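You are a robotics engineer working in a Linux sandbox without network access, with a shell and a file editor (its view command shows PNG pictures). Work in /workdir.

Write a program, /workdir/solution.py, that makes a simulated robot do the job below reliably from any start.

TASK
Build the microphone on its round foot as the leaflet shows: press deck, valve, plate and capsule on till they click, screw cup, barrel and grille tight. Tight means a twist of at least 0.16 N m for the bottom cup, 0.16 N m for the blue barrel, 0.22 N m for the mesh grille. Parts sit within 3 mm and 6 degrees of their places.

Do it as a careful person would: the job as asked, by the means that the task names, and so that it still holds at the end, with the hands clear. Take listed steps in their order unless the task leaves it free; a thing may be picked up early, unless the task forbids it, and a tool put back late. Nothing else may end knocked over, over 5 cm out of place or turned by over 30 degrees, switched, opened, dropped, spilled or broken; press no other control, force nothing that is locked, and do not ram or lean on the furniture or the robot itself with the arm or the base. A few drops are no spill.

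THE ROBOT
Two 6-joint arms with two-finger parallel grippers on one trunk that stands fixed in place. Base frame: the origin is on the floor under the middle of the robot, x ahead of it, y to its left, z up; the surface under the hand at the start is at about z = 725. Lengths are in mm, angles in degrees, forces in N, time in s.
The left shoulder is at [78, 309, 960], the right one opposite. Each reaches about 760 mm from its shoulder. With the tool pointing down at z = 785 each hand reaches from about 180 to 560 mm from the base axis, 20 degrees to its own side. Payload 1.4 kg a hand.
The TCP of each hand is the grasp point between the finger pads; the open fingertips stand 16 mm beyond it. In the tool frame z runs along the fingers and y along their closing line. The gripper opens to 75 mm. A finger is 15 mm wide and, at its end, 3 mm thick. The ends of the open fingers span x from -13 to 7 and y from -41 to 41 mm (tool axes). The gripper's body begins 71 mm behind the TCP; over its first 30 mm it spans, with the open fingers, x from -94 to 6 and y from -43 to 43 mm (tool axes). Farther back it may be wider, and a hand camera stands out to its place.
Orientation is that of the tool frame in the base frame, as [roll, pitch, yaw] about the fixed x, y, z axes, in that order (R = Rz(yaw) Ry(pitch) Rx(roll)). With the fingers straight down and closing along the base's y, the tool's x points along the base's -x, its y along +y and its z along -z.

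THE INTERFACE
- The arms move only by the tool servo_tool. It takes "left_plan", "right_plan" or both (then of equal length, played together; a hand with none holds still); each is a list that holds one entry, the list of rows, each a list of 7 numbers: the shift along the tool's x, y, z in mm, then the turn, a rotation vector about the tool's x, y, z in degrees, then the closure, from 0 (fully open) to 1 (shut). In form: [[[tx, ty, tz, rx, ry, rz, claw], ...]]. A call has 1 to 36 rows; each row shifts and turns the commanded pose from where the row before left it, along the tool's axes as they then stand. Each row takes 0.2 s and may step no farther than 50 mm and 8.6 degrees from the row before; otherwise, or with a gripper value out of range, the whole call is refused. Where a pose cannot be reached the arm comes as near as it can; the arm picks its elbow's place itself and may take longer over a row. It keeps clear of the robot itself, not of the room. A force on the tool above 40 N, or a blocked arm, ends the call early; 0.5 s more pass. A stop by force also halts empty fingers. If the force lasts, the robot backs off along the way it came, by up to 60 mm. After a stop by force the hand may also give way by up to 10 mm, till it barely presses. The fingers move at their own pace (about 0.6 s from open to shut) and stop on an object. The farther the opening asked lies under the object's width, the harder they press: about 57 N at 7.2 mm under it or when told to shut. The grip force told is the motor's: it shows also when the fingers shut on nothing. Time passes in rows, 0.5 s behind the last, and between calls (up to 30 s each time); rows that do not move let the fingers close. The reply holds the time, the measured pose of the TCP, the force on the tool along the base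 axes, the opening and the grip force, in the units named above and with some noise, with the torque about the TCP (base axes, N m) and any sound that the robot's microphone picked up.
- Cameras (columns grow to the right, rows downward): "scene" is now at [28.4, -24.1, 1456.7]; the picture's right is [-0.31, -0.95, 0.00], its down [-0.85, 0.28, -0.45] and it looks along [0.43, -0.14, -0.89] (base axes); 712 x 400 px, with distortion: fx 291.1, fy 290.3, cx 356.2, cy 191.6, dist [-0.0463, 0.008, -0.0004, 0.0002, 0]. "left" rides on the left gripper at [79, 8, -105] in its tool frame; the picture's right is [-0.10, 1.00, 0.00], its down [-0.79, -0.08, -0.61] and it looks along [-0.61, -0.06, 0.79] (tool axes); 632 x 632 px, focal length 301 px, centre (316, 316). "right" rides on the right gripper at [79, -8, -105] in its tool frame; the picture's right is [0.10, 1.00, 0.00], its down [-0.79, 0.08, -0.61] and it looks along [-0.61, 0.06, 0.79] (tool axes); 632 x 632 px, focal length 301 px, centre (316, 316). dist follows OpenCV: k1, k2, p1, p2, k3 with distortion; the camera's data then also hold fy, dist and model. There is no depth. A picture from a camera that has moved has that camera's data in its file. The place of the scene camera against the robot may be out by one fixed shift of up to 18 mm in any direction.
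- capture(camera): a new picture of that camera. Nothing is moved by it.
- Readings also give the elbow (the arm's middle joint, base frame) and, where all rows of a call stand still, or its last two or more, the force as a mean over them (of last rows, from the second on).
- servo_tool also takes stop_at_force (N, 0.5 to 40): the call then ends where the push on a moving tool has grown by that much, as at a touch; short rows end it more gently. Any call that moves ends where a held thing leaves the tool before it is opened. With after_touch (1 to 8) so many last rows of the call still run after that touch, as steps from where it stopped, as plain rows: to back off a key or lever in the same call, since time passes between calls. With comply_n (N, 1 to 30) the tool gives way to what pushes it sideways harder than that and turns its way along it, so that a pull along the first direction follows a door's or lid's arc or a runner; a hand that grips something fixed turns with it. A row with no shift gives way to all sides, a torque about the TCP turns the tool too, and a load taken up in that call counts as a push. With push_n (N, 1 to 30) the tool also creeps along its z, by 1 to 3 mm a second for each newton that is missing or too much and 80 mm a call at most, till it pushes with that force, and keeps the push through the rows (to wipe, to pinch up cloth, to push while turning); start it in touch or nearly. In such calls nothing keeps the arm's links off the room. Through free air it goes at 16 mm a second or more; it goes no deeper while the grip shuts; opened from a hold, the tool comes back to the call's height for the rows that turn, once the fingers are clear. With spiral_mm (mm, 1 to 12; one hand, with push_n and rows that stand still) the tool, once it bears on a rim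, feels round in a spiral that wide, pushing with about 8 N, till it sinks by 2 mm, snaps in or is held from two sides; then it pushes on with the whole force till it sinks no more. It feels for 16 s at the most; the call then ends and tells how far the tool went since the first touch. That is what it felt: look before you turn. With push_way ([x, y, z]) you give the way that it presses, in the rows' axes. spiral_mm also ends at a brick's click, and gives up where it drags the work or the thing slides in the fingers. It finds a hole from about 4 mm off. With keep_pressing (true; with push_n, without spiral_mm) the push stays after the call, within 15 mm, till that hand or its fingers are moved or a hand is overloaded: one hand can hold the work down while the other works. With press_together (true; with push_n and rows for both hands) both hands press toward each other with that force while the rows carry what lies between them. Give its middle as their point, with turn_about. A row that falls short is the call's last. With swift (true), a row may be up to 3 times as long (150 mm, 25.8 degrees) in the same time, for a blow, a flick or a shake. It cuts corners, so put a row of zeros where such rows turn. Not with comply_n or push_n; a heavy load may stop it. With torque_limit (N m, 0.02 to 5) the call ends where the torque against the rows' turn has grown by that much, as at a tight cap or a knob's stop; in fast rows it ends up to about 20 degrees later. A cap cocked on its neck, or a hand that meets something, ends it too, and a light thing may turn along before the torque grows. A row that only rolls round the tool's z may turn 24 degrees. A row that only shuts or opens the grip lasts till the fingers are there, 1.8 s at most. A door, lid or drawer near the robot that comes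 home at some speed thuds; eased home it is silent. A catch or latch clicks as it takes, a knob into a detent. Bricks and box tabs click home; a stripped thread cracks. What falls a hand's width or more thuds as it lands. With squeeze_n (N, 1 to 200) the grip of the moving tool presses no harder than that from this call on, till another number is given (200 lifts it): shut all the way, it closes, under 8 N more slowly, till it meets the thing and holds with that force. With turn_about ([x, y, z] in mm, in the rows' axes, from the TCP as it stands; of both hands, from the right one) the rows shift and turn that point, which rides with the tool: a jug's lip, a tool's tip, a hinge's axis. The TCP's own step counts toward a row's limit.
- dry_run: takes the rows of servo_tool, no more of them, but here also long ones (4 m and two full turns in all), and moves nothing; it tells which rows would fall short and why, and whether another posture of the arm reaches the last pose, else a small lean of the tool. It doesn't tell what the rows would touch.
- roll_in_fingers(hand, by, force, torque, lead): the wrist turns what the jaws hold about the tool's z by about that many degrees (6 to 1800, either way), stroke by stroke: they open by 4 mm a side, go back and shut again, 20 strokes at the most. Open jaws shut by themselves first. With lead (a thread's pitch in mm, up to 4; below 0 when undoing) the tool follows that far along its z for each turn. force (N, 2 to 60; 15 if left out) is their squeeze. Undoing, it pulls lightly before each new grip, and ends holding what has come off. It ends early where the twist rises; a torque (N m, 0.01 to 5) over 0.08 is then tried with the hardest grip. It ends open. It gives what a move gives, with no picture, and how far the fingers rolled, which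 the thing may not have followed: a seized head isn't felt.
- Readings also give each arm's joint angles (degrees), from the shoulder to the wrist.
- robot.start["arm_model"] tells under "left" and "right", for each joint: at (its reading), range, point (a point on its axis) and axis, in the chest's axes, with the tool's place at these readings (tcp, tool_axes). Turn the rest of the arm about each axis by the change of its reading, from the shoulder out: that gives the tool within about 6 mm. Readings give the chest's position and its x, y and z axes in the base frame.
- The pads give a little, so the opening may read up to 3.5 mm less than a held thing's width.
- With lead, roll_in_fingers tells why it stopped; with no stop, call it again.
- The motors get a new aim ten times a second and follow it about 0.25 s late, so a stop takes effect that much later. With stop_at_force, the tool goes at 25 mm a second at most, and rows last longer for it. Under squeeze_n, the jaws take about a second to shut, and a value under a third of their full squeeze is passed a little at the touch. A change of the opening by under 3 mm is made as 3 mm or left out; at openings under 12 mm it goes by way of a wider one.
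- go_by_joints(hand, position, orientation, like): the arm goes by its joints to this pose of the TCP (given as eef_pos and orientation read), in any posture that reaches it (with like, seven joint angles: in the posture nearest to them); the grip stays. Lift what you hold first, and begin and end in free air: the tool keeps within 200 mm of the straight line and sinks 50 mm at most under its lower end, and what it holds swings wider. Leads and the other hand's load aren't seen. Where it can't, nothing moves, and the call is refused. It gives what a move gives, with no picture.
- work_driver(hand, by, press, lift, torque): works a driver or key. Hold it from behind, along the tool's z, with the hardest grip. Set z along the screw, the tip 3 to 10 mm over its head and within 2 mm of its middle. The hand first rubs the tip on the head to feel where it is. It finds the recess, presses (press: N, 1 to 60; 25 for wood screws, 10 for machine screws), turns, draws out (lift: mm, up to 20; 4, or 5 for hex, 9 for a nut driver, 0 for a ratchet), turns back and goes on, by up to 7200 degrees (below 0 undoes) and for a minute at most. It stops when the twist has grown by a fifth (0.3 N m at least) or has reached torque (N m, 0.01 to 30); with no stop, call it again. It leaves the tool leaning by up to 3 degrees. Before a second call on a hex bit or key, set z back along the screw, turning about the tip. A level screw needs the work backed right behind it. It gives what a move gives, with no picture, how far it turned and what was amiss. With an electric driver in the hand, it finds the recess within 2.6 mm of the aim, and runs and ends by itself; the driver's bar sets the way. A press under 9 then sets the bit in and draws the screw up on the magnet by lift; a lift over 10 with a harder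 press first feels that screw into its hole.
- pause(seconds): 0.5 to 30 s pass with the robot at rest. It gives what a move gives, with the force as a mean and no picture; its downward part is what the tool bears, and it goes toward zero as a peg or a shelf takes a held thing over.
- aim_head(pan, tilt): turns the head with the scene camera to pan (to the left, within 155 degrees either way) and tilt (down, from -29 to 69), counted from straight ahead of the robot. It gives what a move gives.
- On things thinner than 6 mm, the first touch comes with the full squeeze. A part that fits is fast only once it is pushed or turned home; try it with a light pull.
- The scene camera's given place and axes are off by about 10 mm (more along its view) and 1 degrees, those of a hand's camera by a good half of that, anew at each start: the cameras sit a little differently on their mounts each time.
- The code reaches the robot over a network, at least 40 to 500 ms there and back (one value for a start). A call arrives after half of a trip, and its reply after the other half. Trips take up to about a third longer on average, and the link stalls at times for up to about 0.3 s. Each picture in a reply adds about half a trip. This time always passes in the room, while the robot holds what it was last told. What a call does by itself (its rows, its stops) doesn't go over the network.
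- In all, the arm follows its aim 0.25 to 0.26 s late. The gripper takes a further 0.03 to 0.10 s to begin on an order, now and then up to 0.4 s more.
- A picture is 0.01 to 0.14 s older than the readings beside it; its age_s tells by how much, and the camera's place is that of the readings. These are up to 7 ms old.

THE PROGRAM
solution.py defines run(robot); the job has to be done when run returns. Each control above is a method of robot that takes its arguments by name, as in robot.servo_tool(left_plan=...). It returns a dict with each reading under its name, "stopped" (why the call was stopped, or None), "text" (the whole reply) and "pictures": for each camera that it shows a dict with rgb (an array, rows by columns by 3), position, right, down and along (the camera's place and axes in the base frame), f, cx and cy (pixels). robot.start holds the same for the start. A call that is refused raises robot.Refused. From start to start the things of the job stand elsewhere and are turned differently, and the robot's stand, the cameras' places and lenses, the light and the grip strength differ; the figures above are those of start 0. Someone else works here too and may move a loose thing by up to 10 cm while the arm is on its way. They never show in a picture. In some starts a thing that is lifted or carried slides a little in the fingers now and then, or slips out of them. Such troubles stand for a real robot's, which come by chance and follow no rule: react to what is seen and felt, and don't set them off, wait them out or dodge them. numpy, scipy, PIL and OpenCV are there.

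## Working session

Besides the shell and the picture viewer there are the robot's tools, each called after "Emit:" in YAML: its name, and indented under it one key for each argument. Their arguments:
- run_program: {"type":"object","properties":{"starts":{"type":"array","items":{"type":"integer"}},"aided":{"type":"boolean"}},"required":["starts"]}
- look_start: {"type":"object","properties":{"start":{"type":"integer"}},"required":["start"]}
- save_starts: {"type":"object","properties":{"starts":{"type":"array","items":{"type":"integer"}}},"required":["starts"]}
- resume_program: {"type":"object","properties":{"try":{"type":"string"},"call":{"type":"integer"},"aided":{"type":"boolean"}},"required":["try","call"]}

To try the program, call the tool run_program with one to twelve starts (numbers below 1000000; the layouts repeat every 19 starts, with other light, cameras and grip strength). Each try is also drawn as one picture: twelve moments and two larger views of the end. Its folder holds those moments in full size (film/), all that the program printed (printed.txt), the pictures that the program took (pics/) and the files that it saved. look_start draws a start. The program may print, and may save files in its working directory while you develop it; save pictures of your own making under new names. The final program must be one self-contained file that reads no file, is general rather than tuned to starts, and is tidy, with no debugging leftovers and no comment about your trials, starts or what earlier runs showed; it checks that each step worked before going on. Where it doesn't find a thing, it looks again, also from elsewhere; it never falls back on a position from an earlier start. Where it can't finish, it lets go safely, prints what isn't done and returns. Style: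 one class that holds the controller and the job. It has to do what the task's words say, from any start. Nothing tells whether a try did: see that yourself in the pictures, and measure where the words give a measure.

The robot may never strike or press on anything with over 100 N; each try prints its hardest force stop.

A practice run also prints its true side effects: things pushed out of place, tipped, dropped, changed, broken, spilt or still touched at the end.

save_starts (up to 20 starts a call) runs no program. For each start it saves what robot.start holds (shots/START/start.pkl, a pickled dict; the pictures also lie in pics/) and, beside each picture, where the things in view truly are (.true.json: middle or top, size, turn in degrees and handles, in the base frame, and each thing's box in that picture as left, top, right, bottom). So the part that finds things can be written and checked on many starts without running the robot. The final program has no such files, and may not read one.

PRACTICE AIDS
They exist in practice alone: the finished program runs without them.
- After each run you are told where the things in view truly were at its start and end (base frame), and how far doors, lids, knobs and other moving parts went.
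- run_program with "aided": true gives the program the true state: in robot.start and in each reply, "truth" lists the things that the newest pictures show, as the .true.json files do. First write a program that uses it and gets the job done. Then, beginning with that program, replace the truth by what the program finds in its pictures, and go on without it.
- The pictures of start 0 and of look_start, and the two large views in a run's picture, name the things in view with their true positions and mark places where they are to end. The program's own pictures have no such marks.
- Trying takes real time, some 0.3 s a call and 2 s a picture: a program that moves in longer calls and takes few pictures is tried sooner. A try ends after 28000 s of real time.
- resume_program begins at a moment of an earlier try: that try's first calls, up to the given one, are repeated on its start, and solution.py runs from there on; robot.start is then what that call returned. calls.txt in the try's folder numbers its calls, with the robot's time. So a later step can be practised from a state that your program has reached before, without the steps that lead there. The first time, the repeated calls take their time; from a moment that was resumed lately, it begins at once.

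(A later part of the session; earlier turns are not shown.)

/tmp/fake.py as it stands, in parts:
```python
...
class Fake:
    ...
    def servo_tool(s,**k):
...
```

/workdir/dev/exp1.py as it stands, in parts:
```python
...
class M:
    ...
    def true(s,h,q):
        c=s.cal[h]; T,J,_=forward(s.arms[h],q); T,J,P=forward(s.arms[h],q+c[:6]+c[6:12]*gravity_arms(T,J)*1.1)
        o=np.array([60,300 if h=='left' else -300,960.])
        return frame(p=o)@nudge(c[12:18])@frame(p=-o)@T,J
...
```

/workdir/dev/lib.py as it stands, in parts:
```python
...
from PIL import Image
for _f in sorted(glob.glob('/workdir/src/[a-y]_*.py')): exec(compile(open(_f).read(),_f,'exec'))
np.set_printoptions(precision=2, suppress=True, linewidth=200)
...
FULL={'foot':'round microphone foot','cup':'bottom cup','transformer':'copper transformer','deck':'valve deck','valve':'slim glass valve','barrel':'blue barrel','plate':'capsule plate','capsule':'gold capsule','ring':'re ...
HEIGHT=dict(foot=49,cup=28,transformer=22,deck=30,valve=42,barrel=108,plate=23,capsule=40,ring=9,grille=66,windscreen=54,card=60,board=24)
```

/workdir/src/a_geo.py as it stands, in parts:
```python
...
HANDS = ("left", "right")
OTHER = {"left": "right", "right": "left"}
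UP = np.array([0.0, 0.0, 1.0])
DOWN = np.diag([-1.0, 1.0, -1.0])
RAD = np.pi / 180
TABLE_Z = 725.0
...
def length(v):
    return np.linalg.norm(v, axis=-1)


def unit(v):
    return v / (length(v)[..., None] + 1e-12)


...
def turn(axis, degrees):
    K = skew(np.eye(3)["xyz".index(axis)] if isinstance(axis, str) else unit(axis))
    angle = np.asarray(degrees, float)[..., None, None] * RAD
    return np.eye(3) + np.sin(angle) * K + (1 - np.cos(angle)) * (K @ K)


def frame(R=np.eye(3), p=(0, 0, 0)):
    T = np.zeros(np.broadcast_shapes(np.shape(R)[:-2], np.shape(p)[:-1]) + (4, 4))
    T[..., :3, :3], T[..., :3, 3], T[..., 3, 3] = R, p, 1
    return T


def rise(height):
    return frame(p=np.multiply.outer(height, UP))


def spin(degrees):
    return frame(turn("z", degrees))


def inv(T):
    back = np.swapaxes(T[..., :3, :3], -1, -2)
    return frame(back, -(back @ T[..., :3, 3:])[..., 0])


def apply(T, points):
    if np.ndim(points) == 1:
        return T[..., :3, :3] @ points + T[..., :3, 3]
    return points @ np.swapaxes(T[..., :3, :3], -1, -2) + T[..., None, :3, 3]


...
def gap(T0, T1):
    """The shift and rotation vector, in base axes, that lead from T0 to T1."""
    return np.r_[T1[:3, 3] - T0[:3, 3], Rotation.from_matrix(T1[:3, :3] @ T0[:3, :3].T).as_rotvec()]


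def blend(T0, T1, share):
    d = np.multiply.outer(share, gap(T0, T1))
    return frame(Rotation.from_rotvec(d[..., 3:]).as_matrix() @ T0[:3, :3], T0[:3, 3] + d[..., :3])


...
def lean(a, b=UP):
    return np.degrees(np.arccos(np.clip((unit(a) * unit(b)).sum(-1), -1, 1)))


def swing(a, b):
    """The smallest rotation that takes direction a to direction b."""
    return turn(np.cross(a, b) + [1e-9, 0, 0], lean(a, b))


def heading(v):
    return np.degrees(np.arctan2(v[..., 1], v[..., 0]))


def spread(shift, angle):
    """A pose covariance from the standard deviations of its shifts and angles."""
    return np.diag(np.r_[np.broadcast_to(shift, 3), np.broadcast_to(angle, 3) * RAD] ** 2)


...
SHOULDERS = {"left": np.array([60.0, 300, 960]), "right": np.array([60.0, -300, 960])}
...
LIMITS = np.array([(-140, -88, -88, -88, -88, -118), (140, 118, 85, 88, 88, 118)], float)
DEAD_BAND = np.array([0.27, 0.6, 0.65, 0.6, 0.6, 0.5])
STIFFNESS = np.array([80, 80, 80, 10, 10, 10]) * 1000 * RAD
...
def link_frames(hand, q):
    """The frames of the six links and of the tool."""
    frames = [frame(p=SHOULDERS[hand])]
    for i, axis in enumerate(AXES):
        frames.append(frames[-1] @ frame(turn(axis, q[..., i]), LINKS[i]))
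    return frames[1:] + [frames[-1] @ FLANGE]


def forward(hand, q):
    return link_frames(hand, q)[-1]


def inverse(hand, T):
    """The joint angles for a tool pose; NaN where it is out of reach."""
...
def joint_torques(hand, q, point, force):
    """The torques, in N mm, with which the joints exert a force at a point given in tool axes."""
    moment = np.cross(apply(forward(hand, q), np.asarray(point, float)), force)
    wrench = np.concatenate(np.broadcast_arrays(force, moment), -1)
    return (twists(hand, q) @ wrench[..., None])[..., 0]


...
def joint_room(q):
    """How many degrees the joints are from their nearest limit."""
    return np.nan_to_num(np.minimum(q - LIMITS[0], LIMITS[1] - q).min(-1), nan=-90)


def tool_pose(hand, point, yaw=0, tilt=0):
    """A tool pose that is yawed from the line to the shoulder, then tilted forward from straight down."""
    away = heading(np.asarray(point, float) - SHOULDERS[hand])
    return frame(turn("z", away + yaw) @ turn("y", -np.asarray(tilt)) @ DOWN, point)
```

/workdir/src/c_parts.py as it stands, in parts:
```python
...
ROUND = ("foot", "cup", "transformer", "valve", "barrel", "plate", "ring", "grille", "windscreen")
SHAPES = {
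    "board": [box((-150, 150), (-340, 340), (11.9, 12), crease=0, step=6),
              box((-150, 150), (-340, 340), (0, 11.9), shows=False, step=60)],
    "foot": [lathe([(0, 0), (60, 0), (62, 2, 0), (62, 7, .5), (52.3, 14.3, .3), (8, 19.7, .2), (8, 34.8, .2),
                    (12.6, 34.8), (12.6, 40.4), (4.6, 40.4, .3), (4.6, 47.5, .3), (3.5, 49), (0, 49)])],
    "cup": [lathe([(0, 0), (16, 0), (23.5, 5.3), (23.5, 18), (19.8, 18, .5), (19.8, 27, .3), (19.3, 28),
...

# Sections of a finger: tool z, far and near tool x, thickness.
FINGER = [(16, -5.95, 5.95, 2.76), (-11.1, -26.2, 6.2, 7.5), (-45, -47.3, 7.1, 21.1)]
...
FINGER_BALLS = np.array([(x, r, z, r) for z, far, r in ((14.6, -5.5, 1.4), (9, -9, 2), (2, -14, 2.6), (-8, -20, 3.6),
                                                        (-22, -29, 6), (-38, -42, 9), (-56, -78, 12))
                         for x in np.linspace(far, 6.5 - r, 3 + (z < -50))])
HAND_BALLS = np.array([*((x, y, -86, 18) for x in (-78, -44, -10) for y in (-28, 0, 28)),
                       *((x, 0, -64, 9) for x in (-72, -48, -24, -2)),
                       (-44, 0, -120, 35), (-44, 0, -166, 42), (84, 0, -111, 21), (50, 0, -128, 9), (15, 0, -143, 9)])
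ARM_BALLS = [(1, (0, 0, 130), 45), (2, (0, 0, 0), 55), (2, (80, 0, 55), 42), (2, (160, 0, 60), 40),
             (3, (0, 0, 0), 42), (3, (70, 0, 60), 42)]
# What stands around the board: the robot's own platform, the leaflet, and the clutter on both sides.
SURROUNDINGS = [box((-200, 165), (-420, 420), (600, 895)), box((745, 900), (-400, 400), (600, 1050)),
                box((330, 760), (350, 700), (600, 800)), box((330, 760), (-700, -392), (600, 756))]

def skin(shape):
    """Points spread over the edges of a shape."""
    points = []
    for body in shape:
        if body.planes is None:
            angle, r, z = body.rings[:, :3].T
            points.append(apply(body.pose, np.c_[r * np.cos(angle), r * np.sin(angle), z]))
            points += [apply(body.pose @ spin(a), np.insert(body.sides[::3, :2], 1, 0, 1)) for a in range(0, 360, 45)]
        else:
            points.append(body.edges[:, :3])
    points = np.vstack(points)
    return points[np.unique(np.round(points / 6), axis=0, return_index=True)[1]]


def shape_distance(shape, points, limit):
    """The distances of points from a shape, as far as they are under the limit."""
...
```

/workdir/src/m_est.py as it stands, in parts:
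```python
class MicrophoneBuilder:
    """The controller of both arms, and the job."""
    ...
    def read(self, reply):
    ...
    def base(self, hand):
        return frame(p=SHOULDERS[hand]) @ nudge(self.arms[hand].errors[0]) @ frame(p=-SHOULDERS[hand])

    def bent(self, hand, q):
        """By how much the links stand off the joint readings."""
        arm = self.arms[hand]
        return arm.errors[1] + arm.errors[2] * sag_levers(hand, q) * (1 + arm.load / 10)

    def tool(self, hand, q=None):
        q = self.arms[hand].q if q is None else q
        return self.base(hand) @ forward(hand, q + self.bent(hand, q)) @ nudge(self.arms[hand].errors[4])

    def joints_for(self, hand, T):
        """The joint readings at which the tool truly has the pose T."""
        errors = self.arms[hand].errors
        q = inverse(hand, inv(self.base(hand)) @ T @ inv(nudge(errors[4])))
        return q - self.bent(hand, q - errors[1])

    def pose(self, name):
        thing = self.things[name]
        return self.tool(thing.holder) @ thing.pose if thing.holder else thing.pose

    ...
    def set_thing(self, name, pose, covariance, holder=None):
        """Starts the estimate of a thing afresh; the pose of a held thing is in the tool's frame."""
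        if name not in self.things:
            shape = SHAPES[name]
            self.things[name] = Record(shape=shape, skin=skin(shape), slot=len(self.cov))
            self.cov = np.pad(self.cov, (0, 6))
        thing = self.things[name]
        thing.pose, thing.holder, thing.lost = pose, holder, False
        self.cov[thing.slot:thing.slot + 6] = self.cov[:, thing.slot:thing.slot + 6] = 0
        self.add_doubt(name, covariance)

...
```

```bash
cd /workdir/src; cat > n_move.py <<'E'
    # ------------------------------------------------------------ keeping clear

    def balls(self, hand, q, width):
        """The middles and radii of balls that cover the arm; the fingers' come first."""
        frames = [self.base(hand) @ T for T in link_frames(hand, q + self.bent(hand, q))]
        finger = FINGER_BALLS + [0, width / 2, 0, 0]
        local = np.vstack([finger, finger * [1, -1, 1, 1], HAND_BALLS])
        middles = [apply(frames[-1], local[:, :3])] + [apply(frames[k], np.array([p])) for k, p, _ in ARM_BALLS]
        return np.concatenate(middles, -2), np.r_[local[:, 3], [radius for _, _, radius in ARM_BALLS]]

    def room_at(self, points, skip=(), limit=80):
        """The distance of points from the table, its surroundings and all things that aren't held."""
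        room = np.minimum(points[..., 2] - TABLE_Z, shape_distance(SURROUNDINGS, points, limit))
        low, high = points.reshape(-1, 3).min(0), points.reshape(-1, 3).max(0)
        for name, thing in self.things.items():
            middle = apply(thing.pose, thing.middle)
            near = length(middle - middle.clip(low, high)) < limit + thing.radius
            if near and not (name in skip or thing.holder or thing.lost):
                distance = shape_distance(thing.shape, apply(inv(thing.pose), points), limit)
                room = np.minimum(room, distance - 1.5 * (name != "board"))
        return room

    def clearance(self, hand, q, width, skip=(), carried=None):
        """How far the arm, and points that ride on the tool, are from all obstacles at each posture."""
        room, reachable = np.full(q.shape[:-1], -50.0), joint_room(q) > 3
        if reachable.any():
            middles, radii = self.balls(hand, q[reachable], width)
            if carried is not None:
                middles = np.concatenate([middles, apply(self.tool(hand, q[reachable]), carried)], -2)
                radii = np.r_[radii, np.zeros(len(carried))]
            room[reachable] = np.minimum((self.room_at(middles, skip) - radii).min(-1), 30)
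        return room

    def apart(self, hand, q, other_q):
        """How near the arm comes to the other arm, at each of its postures."""
        own, own_radii = self.balls(hand, q, 75)
        other, other_radii = self.balls(OTHER[hand], other_q, 75)
        distances = length(own[..., None, :] - other.reshape(-1, 3)) - own_radii[:, None]
        return (distances - np.resize(other_radii, distances.shape[-1])).min((-1, -2))

    def route(self, hand, goal, width):
        """A short path of postures to the goal that keeps clear of everything but the other arm."""
        arm = self.arms[hand]
        carried = apply(self.things[arm.held].pose, self.things[arm.held].skin) if arm.held else None
        random = np.random.default_rng(0)
        lift = np.array([0, -1, 0.2, 0.5, 0, 0])
        choices = [np.array([arm.q, goal])]
        for k in range(400):
            shares = [[0.5], [0, 1], [0.2, 0.8]][k % 3]
            vias = [arm.q + share * (goal - arm.q) + lift * random.uniform(0, 35)
                    + random.normal(0, [1, 1, 1.2, 1.5, 0.5, 1]) * random.uniform(0, 18) for share in shares]
            choices.append(np.array([arm.q, *np.clip(vias, LIMITS[0] + 6, LIMITS[1] - 6), goal]))
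        choices.sort(key=lambda corners: length(np.diff(corners, axis=0) * [1, 1, 1, 0.7, 0.5, 0.3]).sum())
        best, best_margin = None, -np.inf
        for corners in choices:
            path = fill(corners, 3)
            room = self.clearance(hand, path, width, carried=carried)
            gone = np.cumsum(np.r_[0, length(np.diff(self.tool(hand, path)[:, :3, 3], axis=0))])
            wanted = np.minimum(np.minimum(room[0] + gone / 6, room[-1] + (gone[-1] - gone) / 6) - 2, 22)
            if (room - wanted).min() > best_margin:
                best, best_margin = path, (room - wanted).min()
            if best_margin >= 0:
                break
        if best_margin < -8:
            raise RuntimeError(f"the {hand} hand finds no clear way")
        return best

    # ------------------------------------------------------------ moving

    def send(self, hand, aims, still=0, **options):
        """Leads the commanded pose through joint aims; False if the robot stopped or fell short."""
        arm, rows = self.arms[hand], []
        poses = forward(hand, np.vstack([arm.aim, *aims]))
        for start, end in zip(poses, poses[1:]):
            step = gap(start, end) / [1, 1, 1, RAD, RAD, RAD]
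            n = int(max(length(step[:3]) / 49.5, length(step[3:]) / 8.5)) + 1
            rows += [[*(step.reshape(2, 3) @ T[:3, :3] / n).ravel().tolist(), arm.closure]
                     for T in blend(start, end, np.arange(n) / n)]
        rows += [[0, 0, 0, 0, 0, 0, arm.closure]] * still
        arm.aim = aims[-1] if len(aims) else arm.aim
        for k in range(0, len(rows), 36):
            self.read(self.robot.servo_tool(**{hand + "_plan": [rows[k:k + 36]]}, **options))
            if self.reply["stopped"] or "out of reach" in self.reply["text"]:
                arm.aim, arm.way, arm.in_step = arm.q, np.zeros(6), False
                arm.bias = -self.load_lead(hand, arm.q)
                return False
        return True

    def get_in_step(self, hand):
        """Rows only change the commanded pose, so after a stop it is set outright, in free air."""
        arm = self.arms[hand]
        arm.aim = arm.q + self.load_lead(hand, arm.q)
        T = forward(hand, arm.aim)
        angles = Rotation.from_matrix(T[:3, :3]).as_euler("xyz", degrees=True)
        try:
            self.read(self.robot.go_by_joints(hand=hand, position=T[:3, 3].tolist(), orientation=angles.tolist(),
                                              like=self.reply[hand + "_joint angles"]))
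        except self.robot.Refused:
            return
        arm.way, arm.bias, arm.in_step = np.zeros(6), np.zeros(6), True

    def load_lead(self, hand, q):
        """How far the aim has to lead the soft joints to bear the load."""
        return joint_torques(hand, q, (0, 0, 0), UP * self.arms[hand].load) / STIFFNESS

    def follow(self, hand, path, still=0, **options):
        """Moves along postures, leading each joint by the play that its friction leaves it."""
        arm, aims = self.arms[hand], []
        last = arm.q
        for q in path:
            moves = np.abs(q - last) > 0.05
            arm.way, last = np.where(moves, np.sign(q - last), arm.way), np.where(moves, q, last)
            aims.append(q + arm.bias + DEAD_BAND * arm.way + self.load_lead(hand, q))
        return self.send(hand, aims, still, **options)

    def travel(self, hand, goal, opening=None):
        """Goes to a posture through free air, with the other arm out of the way."""
        arm, other = self.arms[hand], OTHER[hand]
        if not arm.in_step:
            self.get_in_step(hand)
        path = self.route(hand, goal, max(arm.width, opening or 0))
        if self.apart(hand, path[::2], self.arms[other].q).min() < ARMS_APART:
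            self.follow(other, paced(other, self.route(other, REST[other], self.arms[other].width), 45))
        if opening is not None:
            arm.closure = 1 - opening / 75
        return self.follow(hand, paced(hand, path, 45), still=1)

    def line(self, hand, T, step=20, still=0, **options):
        """Moves the tool straight to a pose, in rows of about a step."""
        start = self.tool(hand)
        n = int(max(length(gap(start, T)[:3]) / 5, length(gap(start, T)[3:]) / RAD / 2)) + 2
        path = self.joints_for(hand, blend(start, T, np.linspace(0, 1, n)))
        path = path[np.minimum.accumulate(joint_room(path)) > 1]
        return len(path) > 1 and self.follow(hand, paced(hand, path, step), still, **options)

    def creep(self, hand, T):
        """One short step of closed-loop control toward a pose."""
        arm = self.arms[hand]
        miss = np.nan_to_num(self.joints_for(hand, T) - arm.q).clip(-4, 4)
        miss *= np.abs(miss) > [0.03, 0.03, 0.04, 0.06, 0.08, 0.2]
        way = np.where(miss != 0, np.sign(miss), arm.way)
        slack, arm.way = 0.85 * DEAD_BAND * (way - arm.way), way
        if self.send(hand, [arm.aim + slack + share * miss for share in (0.5, 0.9)]):
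            arm.bias = arm.aim - arm.q - DEAD_BAND * way - self.load_lead(hand, arm.q)

    def settle(self, hand, T, within=0.6, point=(0, 0, 0), tries=6):
        """Brings a point of the tool to where it would be at the pose; gives how far off it stays."""
        for k in range(tries + 1):
            miss = length(apply(self.tool(hand) - T, np.array(point, float)))
            if k == tries or (miss < within and length(gap(self.tool(hand), T)[3:]) < 0.7 * RAD):
                return miss
            self.creep(hand, T)

    def descend(self, hand, T, within=0.6, point=(0, 0, 0), first=10):
        """Comes down onto a pose in stages, so that the joints' errors are taken out on the way."""
        self.line(hand, rise(first) @ T)
        for height in (0.5 * first, 0.15 * first):
            self.creep(hand, rise(height) @ T)
        return self.settle(hand, T, within, point)

    def grip(self, hand, opening, squeeze=200):
        self.arms[hand].closure = float(np.clip(1 - opening / 75, 0, 1))
        self.send(hand, [], still=1, squeeze_n=squeeze)
        return self.arms[hand].width

E
python3 - <<'E'
s=open('/workdir/src/a_geo.py').read()
s+='''
def fill(corners, step):
    """Postures along straight joint moves between the corners."""
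    pieces = [np.linspace(a, b, int(np.abs(b - a).max() / step) + 2)[1:] for a, b in zip(corners, corners[1:])]
    return np.vstack([corners[0], *pieces])


def paced(hand, path, step):
    """One posture of a path for each row: about a step apart, with a soft start and stop."""
    moves = length(np.diff(forward(hand, path)[:, :3, 3], axis=0))
    turns = np.diff(path, axis=0) @ [[1, 0, 0], [0, 1, 0], [0, 1, 0], [0, 1, 0], [0, 0, 1], [-1, 0, 0]]
    effort = np.maximum(np.maximum(moves / step, length(turns) / 7.5), np.abs(np.diff(path, axis=0)).max(1) / 9)
    gone = np.cumsum(np.r_[0, effort + 1e-6])
    speeds = np.r_[0.5, np.ones(int(gone[-1])), 0.5, 0.2]
    return np.c_[[np.interp(np.cumsum(speeds) / speeds.sum() * gone[-1], gone, joint) for joint in path.T]].T


REST = {hand: inverse(hand, tool_pose(hand, (300, SHOULDERS[hand][1] * 1.25, 960), tilt=5)) for hand in HANDS}
ARMS_APART = 45

'''
open('/workdir/src/a_geo.py','w').write(s)
s=open('/workdir/src/m_est.py').read()
s=s.replace('''            shape = SHAPES[name]
            self.things[name] = Record(shape=shape, skin=skin(shape), slot=len(self.cov))
''','''            self.things[name] = Record(slot=len(self.cov), **vars(model(SHAPES[name])))
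''')
open('/workdir/src/m_est.py','w').write(s)
s=open('/workdir/src/c_parts.py').read()
s=s.replace('''def skin(shape):
    """Points spread over the edges of a shape."""''','''def model(shape):
    """A shape with points spread over its surface and a ball that holds it."""''')
s=s.replace('''    return points[np.unique(np.round(points / 6), axis=0, return_index=True)[1]]
''','''    middle = (points.min(0) + points.max(0)) / 2
    return Record(shape=shape, middle=middle, radius=length(points - middle).max(), height=points[:, 2].max(),
                  skin=points[np.unique(np.round(points / 6), axis=0, return_index=True)[1]])
''')
open('/workdir/src/c_parts.py','w').write(s)
E
cat > /tmp/t.py <<'E'
exec(open('/workdir/dev/lib.py').read())
log=pickle.load(open('/workdir/runs/007_start0/log.pkl','rb'))
class R: start=log[0][2]
b=MicrophoneBuilder(R); print(REST,{n:len(model(s).skin) for n,s in SHAPES.items()})
for i,(n,k,o,tag) in enumerate(log):
    if 'left_eef_pos' in o and (i<34 or i>47):
        b.read(o); q={h:b.arms[h].q for h in HANDS}
        P,r=b.balls('left',q['left'],b.arms['left'].width); j=(P[:,0]-r+1000*(P[:,2]-r>895)).argmin()
        print(i,'%.0f'%b.apart('left',q['left'],q['right']),P[j],r[j],[v[12:50] for a,v in o.items() if 'out of reach' in a])
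E
python3 /tmp/t.py
```

```text
Traceback (most recent call last):
  File "/tmp/t.py", line 1, in <module>
    exec(open('/workdir/dev/lib.py').read())
    ~~~~^^^^^^^^^^^^^^^^^^^^^^^^^^^^^^^^^^^^
  File "<string>", line 4, in <module>
  File "/workdir/src/n_move.py", line 3
    def balls(self, hand, q, width):
IndentationError: unexpected indent
```

```bash
cd /workdir; python3 - <<'E'
s=open('dev/lib.py').read()
s=s.replace("for _f in sorted(glob.glob('/workdir/src/[a-y]_*.py')): exec(compile(open(_f).read(),_f,'exec'))","""_src=''.join(open(_f).read() for _f in sorted(glob.glob('/workdir/src/[a-y]_*.py')))
import os; _p=f'/tmp/all{os.getpid()%7}.py'; open(_p,'w').write(_src); exec(compile(_src,_p,'exec'))""")
open('dev/lib.py','w').write(s)
E
python3 /tmp/t.py
```

```text
{'left': array([17.35,  0.64, 17.84, 66.52, -0.  , -0.  ]), 'right': array([-17.35,   0.64,  17.84,  66.52,   0.  ,   0.  ])} {'board': 322, 'foot': 363, 'cup': 192, 'transformer': 72, 'deck': 106, 'valve': 50, 'card': 44, 'barrel': 312, 'plate': 83, 'capsule': 63, 'ring': 120, 'grille': 216, 'windscreen': 220}
0 468 [  90.5   314.53 1089.27] 45.0 []
1 164 [  81.25  285.22 1223.93] 55.0 []
2 8 [  81.14  285.29 1223.94] 55.0 [': the arm would meet the other arm; sh']
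5 -1 [  81.05  285.33 1223.94] 55.0 [': the arm would meet the other arm; sh']
7 3 [  81.37  285.45 1223.94] 55.0 ['22: joint 6 at its end (1 is at the sh']
9 4 [  81.06  285.47 1223.94] 55.0 [': joint 6 at its end (1 is at the shou']
12 3 [  81.01  285.5  1223.94] 55.0 [': joint 6 at its end (1 is at the shou']
14 3 [  81.03  285.45 1223.94] 55.0 [': joint 6 at its end (1 is at the shou']
16 3 [  81.07  285.42 1223.94] 55.0 []
19 3 [  80.9   285.52 1223.94] 55.0 [': joint 6 at its end (1 is at the shou']
20 3 [  80.87  285.53 1223.94] 55.0 []
22 4 [  80.87  285.53 1223.94] 55.0 []
24 6 [  80.92  285.49 1223.94] 55.0 []
26 5 [  81.11  285.36 1223.94] 55.0 []
27 77 [408.47 107.36 867.58] 21.0 []
29 78 [443.92  85.8  823.9 ] 21.0 []
30 79 [446.65  86.97 820.26] 21.0 []
31 78 [447.24  84.68 820.68] 21.0 []
32 78 [446.75  86.04 817.73] 21.0 []
33 77 [446.54  85.17 818.14] 21.0 []
48 34 [188.76 209.78 859.36] 21.0 []
50 46 [184.41 211.14 811.17] 21.0 []
51 46 [184.45 210.75 810.78] 21.0 []
52 46 [184.45 210.75 810.28] 21.0 []
53 46 [184.44 211.08 809.5 ] 21.0 []
54 47 [184.72 211.32 810.4 ] 21.0 []
55 47 [183.98 211.92 809.3 ] 21.0 []
56 48 [179.04 217.26 821.48] 21.0 [": the arm would meet the robot's body;"]
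```

```bash
cd /workdir/src; sed -i 's/box((-200, 165), (-420, 420), (600, 895))/box((-200, 178), (-420, 420), (600, 895))/' c_parts.py
python3 - <<'E'
s=open('c_parts.py').read()
s=s.replace('''# Sections of a finger''','''# How each part is handled. grips: height on its axis and tool z of the pinch, best first; slant: the
# most that the tool may stand off the part's axis as it is fitted; seat: the height of its underside
# over the foot's; entry: how far above the seat it first meets the work; over: how far above the seat
# it is clear of it.
PARTS = {
    "foot": Record(width=25.2, grips=[(37.6, 3)], slant=50),
    "cup": Record(width=47, grips=[(12, 8), (13, 10.5)], slant=0, seat=40.4, entry=8.6, over=9),
    "transformer": Record(width=27.8, grips=[(17, 11), (19, 11), (12, 8)], slant=40, seat=58.4, entry=10, over=10),
    "deck": Record(width=38.8, grips=[(8.5, 9.5), (10.5, 10.5), (11.5, 11.5)], slant=25, seat=68.4, entry=12, over=12),
    "valve": Record(width=17.8, grips=[(26, 6), (24, 10), (24, 11.7)], slant=70, seat=83.7, entry=7, over=15),
    "card": Record(width=1.6, grips=[(54, 8)], slant=20, seat=83.7, entry=14.2, over=42),
    "barrel": Record(width=47, grips=[(76, 2), (66, 2), (54, 2)], slant=0, seat=58.4, entry=10, over=86),
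    "plate": Record(width=38.8, grips=[(11.5, 11.5), (12.5, 12.5), (10, 9)], slant=15, seat=160.8, entry=5.6, over=6),
    "capsule": Record(width=29.8, grips=[(25, 7), (25, 11.5), (25, 13.5)], slant=90, seat=175.3, entry=8.5, over=9),
    "ring": Record(width=49.8, grips=[(5.5, 12), (7, 12.5), (8, 13)], slant=25, seat=148.9, entry=17.5, over=67),
    "grille": Record(width=47, grips=[(30, 3), (40, 3)], slant=0, seat=157.9, entry=8.5, over=58),
    "windscreen": Record(width=60, grips=[(24, 3), (34, 3)], slant=20, seat=179, entry=45, over=45),
}

# Sections of a finger''')
open('c_parts.py','w').write(s)
E
cat > o_plan.py <<'E'
    # ------------------------------------------------------------ choosing grasps and places

    def strain(self, hand, tools, width, heights, skip=()):
        """How awkward it is to come down to each tool pose; infinite where it can't be done."""
        result = np.full(len(tools), np.inf)
        q = self.joints_for(hand, rise(np.array(heights, float))[:, None] @ tools)
        k = np.flatnonzero(joint_room(q).min(0) > 3)
        if len(k):
            q = q[:, k]
            room = self.clearance(hand, q, width, skip)
            tight = 2 * (3 - room[0]).clip(0) + (12 - room[-1]).clip(0)
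            result[k] = np.where(room.min(0) > 0.9, tight, np.inf) + (
                length(tools[k, :2, 3] - SHOULDERS[hand][:2]) / 25 + (15 - joint_room(q).min(0)).clip(0)
                + np.abs(q[0, :, 4]) / 12 + np.abs(q[0, :, 5]) / 25)
        return result

    def picks(self, name, pose):
        """The ways in which a hand can pinch a part at a pose, best first."""
        part, found = PARTS[name], []
        first = heading(pose[2, :3]) if name in ROUND or name == "deck" else 0
        spins = {"card": [90, 270], "capsule": [90, 270]}.get(name, first + np.arange(0, 360, 15))
        kinds = np.array([(rank, *grip, slant, angle) for rank, grip in enumerate(part.grips)
                          for slant in np.arange(-135, 136, 7.5) for angle in spins])
        rank, height, depth, slant, angle = kinds.T
        grasps = spin(angle) @ rise(height) @ frame(turn("y", -slant) @ DOWN) @ rise(-depth)
        tools = pose @ grasps
        steep, slope = lean(-tools[:, :3, 2]), np.abs(lean(tools[:, :3, 1]) - 90)
        for hand in HANDS:
            k = np.flatnonzero((steep < 62) & (slope < 25))
            for cramped, spare in enumerate((22, 14, 9)):
                opening = min(75, part.width + spare)
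                cost = self.strain(hand, tools[k], opening, (0, 10, 25, 55))
                cost += 4 * rank[k] + steep[k] / 6 + slope[k] / 2 + 5 * cramped
                found += [Record(hand=hand, grasp=grasps[i], kind=(hand, rank[i], slant[i]), slant=slant[i],
                                 opening=opening, cost=c) for i, c in zip(k, cost) if c < np.inf]
                k = k[cost == np.inf]
        return sorted(found, key=lambda pick: pick.cost)

    def seats(self, name):
        """The poses that a part may take on the work."""
        at = self.things["foot"].pose @ rise(PARTS[name].seat)
        if name == "valve":
            at = at @ frame(p=(0, -8, 0))
        if name == "card":
            return at @ frame(p=(0, 8.3, 0)) @ spin(np.array([0, 180]))
        return at @ spin(np.arange(0, 360, 10))

    def seat_strain(self, name, hand, grasp):
        part = PARTS[name]
        return self.strain(hand, self.seats(name) @ grasp, part.width + 8, (0, part.entry, part.over + 15), (name,))

    def free_spots(self, name):
        """Points on the bare table in front of the board where a part has room."""
        radius = self.things[name].radius
        spots = np.mgrid[230:480:20, -340:341:20, TABLE_Z:TABLE_Z + 1].reshape(3, -1).T
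        front = apply(inv(self.things["board"].pose), spots)[:, 0] < -150 - PARTS[name].width / 2 - 12
        spots = spots[front & (length(spots[:, :2] - self.site[:2]) > WORK_ROOM + radius)]
        room = np.min([length((spots - apply(t.pose, t.middle))[:, :2]) - t.radius for n, t in self.things.items()
                       if n not in (name, "board") and not t.lost], 0) - radius
        return spots[room > 15], (45 - room[room > 15]).clip(0) / 3

    def plan(self, name, just_aside=False):
        """The best next move for a part: a pick, and where to put it down if it can't be fitted from there."""
        part = PARTS[name]
        picks = self.picks(name, self.pose(name))
        kinds = list({pick.kind: pick for pick in reversed(picks)}.values())
        kinds.sort(key=lambda pick: pick.cost)
        ready = [] if just_aside else [pick for pick in (kinds if name != "card" else picks)
                                       if abs(pick.slant) <= part.slant][:24]
        for pick in ready:
            pick.total = pick.cost + self.seat_strain(name, pick.hand, pick.grasp).min() + abs(pick.slant) / 10
        if ready and min(pick.total for pick in ready) < np.inf:
            return min(ready, key=lambda pick: pick.total), None
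        return self.staging(name, kinds)

    def staging(self, name, picks):
        """A pick, and a pose on the table from which the part is better taken again."""
        part, (spots, crowding) = PARTS[name], self.free_spots(name)
        top = rise(part.grips[0][0] + part.grips[0][1]) @ frame(DOWN)
        upright = (frame(p=spots)[:, None] @ spin(np.arange(0, 360, 20))).reshape(-1, 4, 4)
        after = np.min([self.strain(hand, upright @ top, part.width + 14, (5, 55), (name,)).reshape(len(spots), -1).min(1)
                        + self.seat_strain(name, hand, top).min() for hand in HANDS], 0) + crowding
        options = []
        if name != "valve" and name != "capsule":
            k = np.repeat(after <= np.sort(after)[:60].max(initial=0), 18)
            for pick in [pick for pick in picks if abs(pick.slant) <= 75][:14]:
                cost = self.strain(pick.hand, upright[k] @ pick.grasp, min(75, part.width + 14), (0, 25, 55), (name,))
                cost += np.repeat(after, 18)[k] + pick.cost + abs(pick.slant) / 10
                options.append((cost.min(initial=np.inf), pick, upright[k][cost.argmin()] if len(cost) else None))
        if options and min(cost for cost, _, _ in options) < np.inf:
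            return min(options, key=lambda option: option[0])[1:]
        return self.laying(name, picks, spots, crowding)

    def laying(self, name, picks, spots, crowding):
        """A pick, and a pose in which the part lies so that a hand can turn it upright."""
        thing, options = self.things[name], []
        axis = self.pose(name)[:3, 2]
        flat = swing(axis, unit(axis * [1, 1, 0] + [1e-6, 0, 0]) - UP * (0.14 * (name == "capsule")))
        lying = frame(flat @ self.pose(name)[:3, :3]) @ frame(p=-thing.middle)
        lying = rise(-apply(lying, thing.skin)[:, 2].min()) @ lying
        poses = (frame(p=spots)[:, None] @ spin(np.arange(0, 360, 30)) @ lying).reshape(-1, 4, 4)
        for pick in picks[:6]:
            cost = self.strain(pick.hand, poses @ pick.grasp, pick.opening, (0, 25, 55), (name,))
            cost += np.repeat(crowding, 12) + pick.cost
            for way in range(12):
                k = 12 * cost[way::12].argmin() + way
                options += [(cost[k], pick, poses[k])] * int(cost[k] < np.inf)
        best, kept = None, thing.pose
        for cost, pick, pose in sorted(options, key=lambda option: option[0])[:24]:
            thing.pose = pose
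            cost += min((p.cost for p in self.picks(name, pose) if abs(p.slant) <= 52.5), default=200)
            if best is None or cost < best[0]:
                best = cost, pick, pose
        thing.pose = kept
        if best is None:
            raise RuntimeError(f"no hand can take the {name}")
        return best[1:]

E
sed -i 's/^ARMS_APART = 45/ARMS_APART = 45\nWORK_ROOM = 105/' a_geo.py
cat >> /workdir/dev/lib.py <<'E'
import json
def truth_of(s):
    d={}
    for c in ['scene','left','right']:
        for t in json.load(open(f'/workdir/shots/{s}/pics/000_{c}.true.json'))['things']: d.setdefault(t['name'],t)
    return {n:d[f] for n,f in FULL.items() if f in d}
def true_pose(n,t):
    R=turn('z',t['yaw']+(90 if n in('board','barrel') else 0))@turn('x',t['tilt'])
    return frame(R,t['centre'])@rise(-HEIGHT[n]/2)
E
cat > /tmp/p1.py <<'E'
exec(open('/workdir/dev/lib.py').read())
for s in map(int,sys.argv[1:]):
    class R: start=pickle.load(open(f'/workdir/shots/{s}/start.pkl','rb'))
    b=MicrophoneBuilder(R); T=truth_of(s)
    for n in ['board']+[n for n in T if n!='board']:
        X=true_pose(n,T[n])
        if n=='barrel' and T[n]['tilt']>60: X=frame(turn('z',T[n]['yaw'])@turn('y',90),T[n]['centre'])@rise(-54)
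        b.set_thing(n,X,spread(1,1))
    b.site=np.array([290,-40,725.]); b.things['foot'].pose=frame(p=b.site)
    print('start',s)
    for n in list(PARTS)[1:]:
        if n not in T: continue
        out=[]; t=time.time()
        for k in range(4):
            try: p,to=b.plan(n)
            except RuntimeError as e: out.append(str(e)); break
            X=b.pose(n)@p.grasp
            out.append(f'{p.hand[0]} g{p.kind[1]:.0f} sl{p.slant:.0f} st{lean(-X[:3,2]):.0f} o{p.opening-PARTS[n].width:.0f} c{p.cost:.0f}'+(f' fit {p.total:.0f}' if to is None else f' -> {"up" if to[2,2]>.9 else "LIE"} {to[0,3]:.0f},{to[1,3]:.0f}'))
            if to is None: break
            b.things[n].pose=to
        print(f'  {n:11s} {time.time()-t:.1f}s',' | '.join(out))
        if to is None: b.things[n].pose=b.seats(n)[0]
E
python3 /tmp/p1.py 0 2 3
```

```text
start 0
  cup         1.3s l g0 sl0 st0 o22 c16 fit 33
  transformer 1.0s l g1 sl0 st0 o22 c31 fit 49
  deck        1.9s l g0 sl0 st0 o22 c21 fit 37
  valve       10.3s l g1 sl98 st8 o22 c29 -> LIE 253,317 | l g1 sl68 st22 o22 c23 fit 48
  card        0.3s no hand can take the card
  barrel      2.9s l g0 sl60 st30 o22 c18 -> up 270,220 | l g0 sl0 st0 o22 c10 fit 36
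  plate       1.4s r g0 sl0 st0 o22 c18 fit 32
  capsule     1.1s no hand can take the capsule
  ring        1.6s r g1 sl8 st8 o22 c24 fit 39
  grille      4.0s r g0 sl-45 st45 o22 c32 -> up 250,-220 | r g0 sl0 st0 o22 c10 fit 34
  windscreen  0.8s r g0 sl8 st8 o15 c12 fit 28
start 2
  cup         5.2s l g0 sl22 st23 o22 c27 -> up 250,240 | l g0 sl0 st0 o22 c10 fit 26
  transformer 1.3s l g1 sl0 st0 o22 c27 fit 45
  deck        1.1s l g0 sl0 st0 o22 c25 fit 41
  valve       0.8s l g1 sl68 st23 o9 c43 fit 68
  card        0.6s no hand can take the card
  barrel      4.1s r g0 sl-52 st38 o22 c28 -> up 230,-300 | r g0 sl0 st0 o9 c25 fit 43
  plate       1.3s l g0 sl8 st8 o22 c20 fit 37
  capsule     0.2s r g2 sl-68 st31 o22 c37 fit 65
  ring        1.3s r g1 sl8 st8 o22 c27 fit 41
  grille      11.4s r g0 sl90 st0 o22 c13 -> LIE 245,-307 | r g0 sl52 st38 o22 c17 -> up 270,-340 | r g0 sl0 st0 o22 c10 fit 34
  windscreen  0.6s r g0 sl8 st8 o15 c14 fit 30Traceback (most recent call last):
  File "/tmp/p1.py", line 6, in <module>
    X=true_pose(n,T[n])
                  ~^^^
KeyError: 'board'
```

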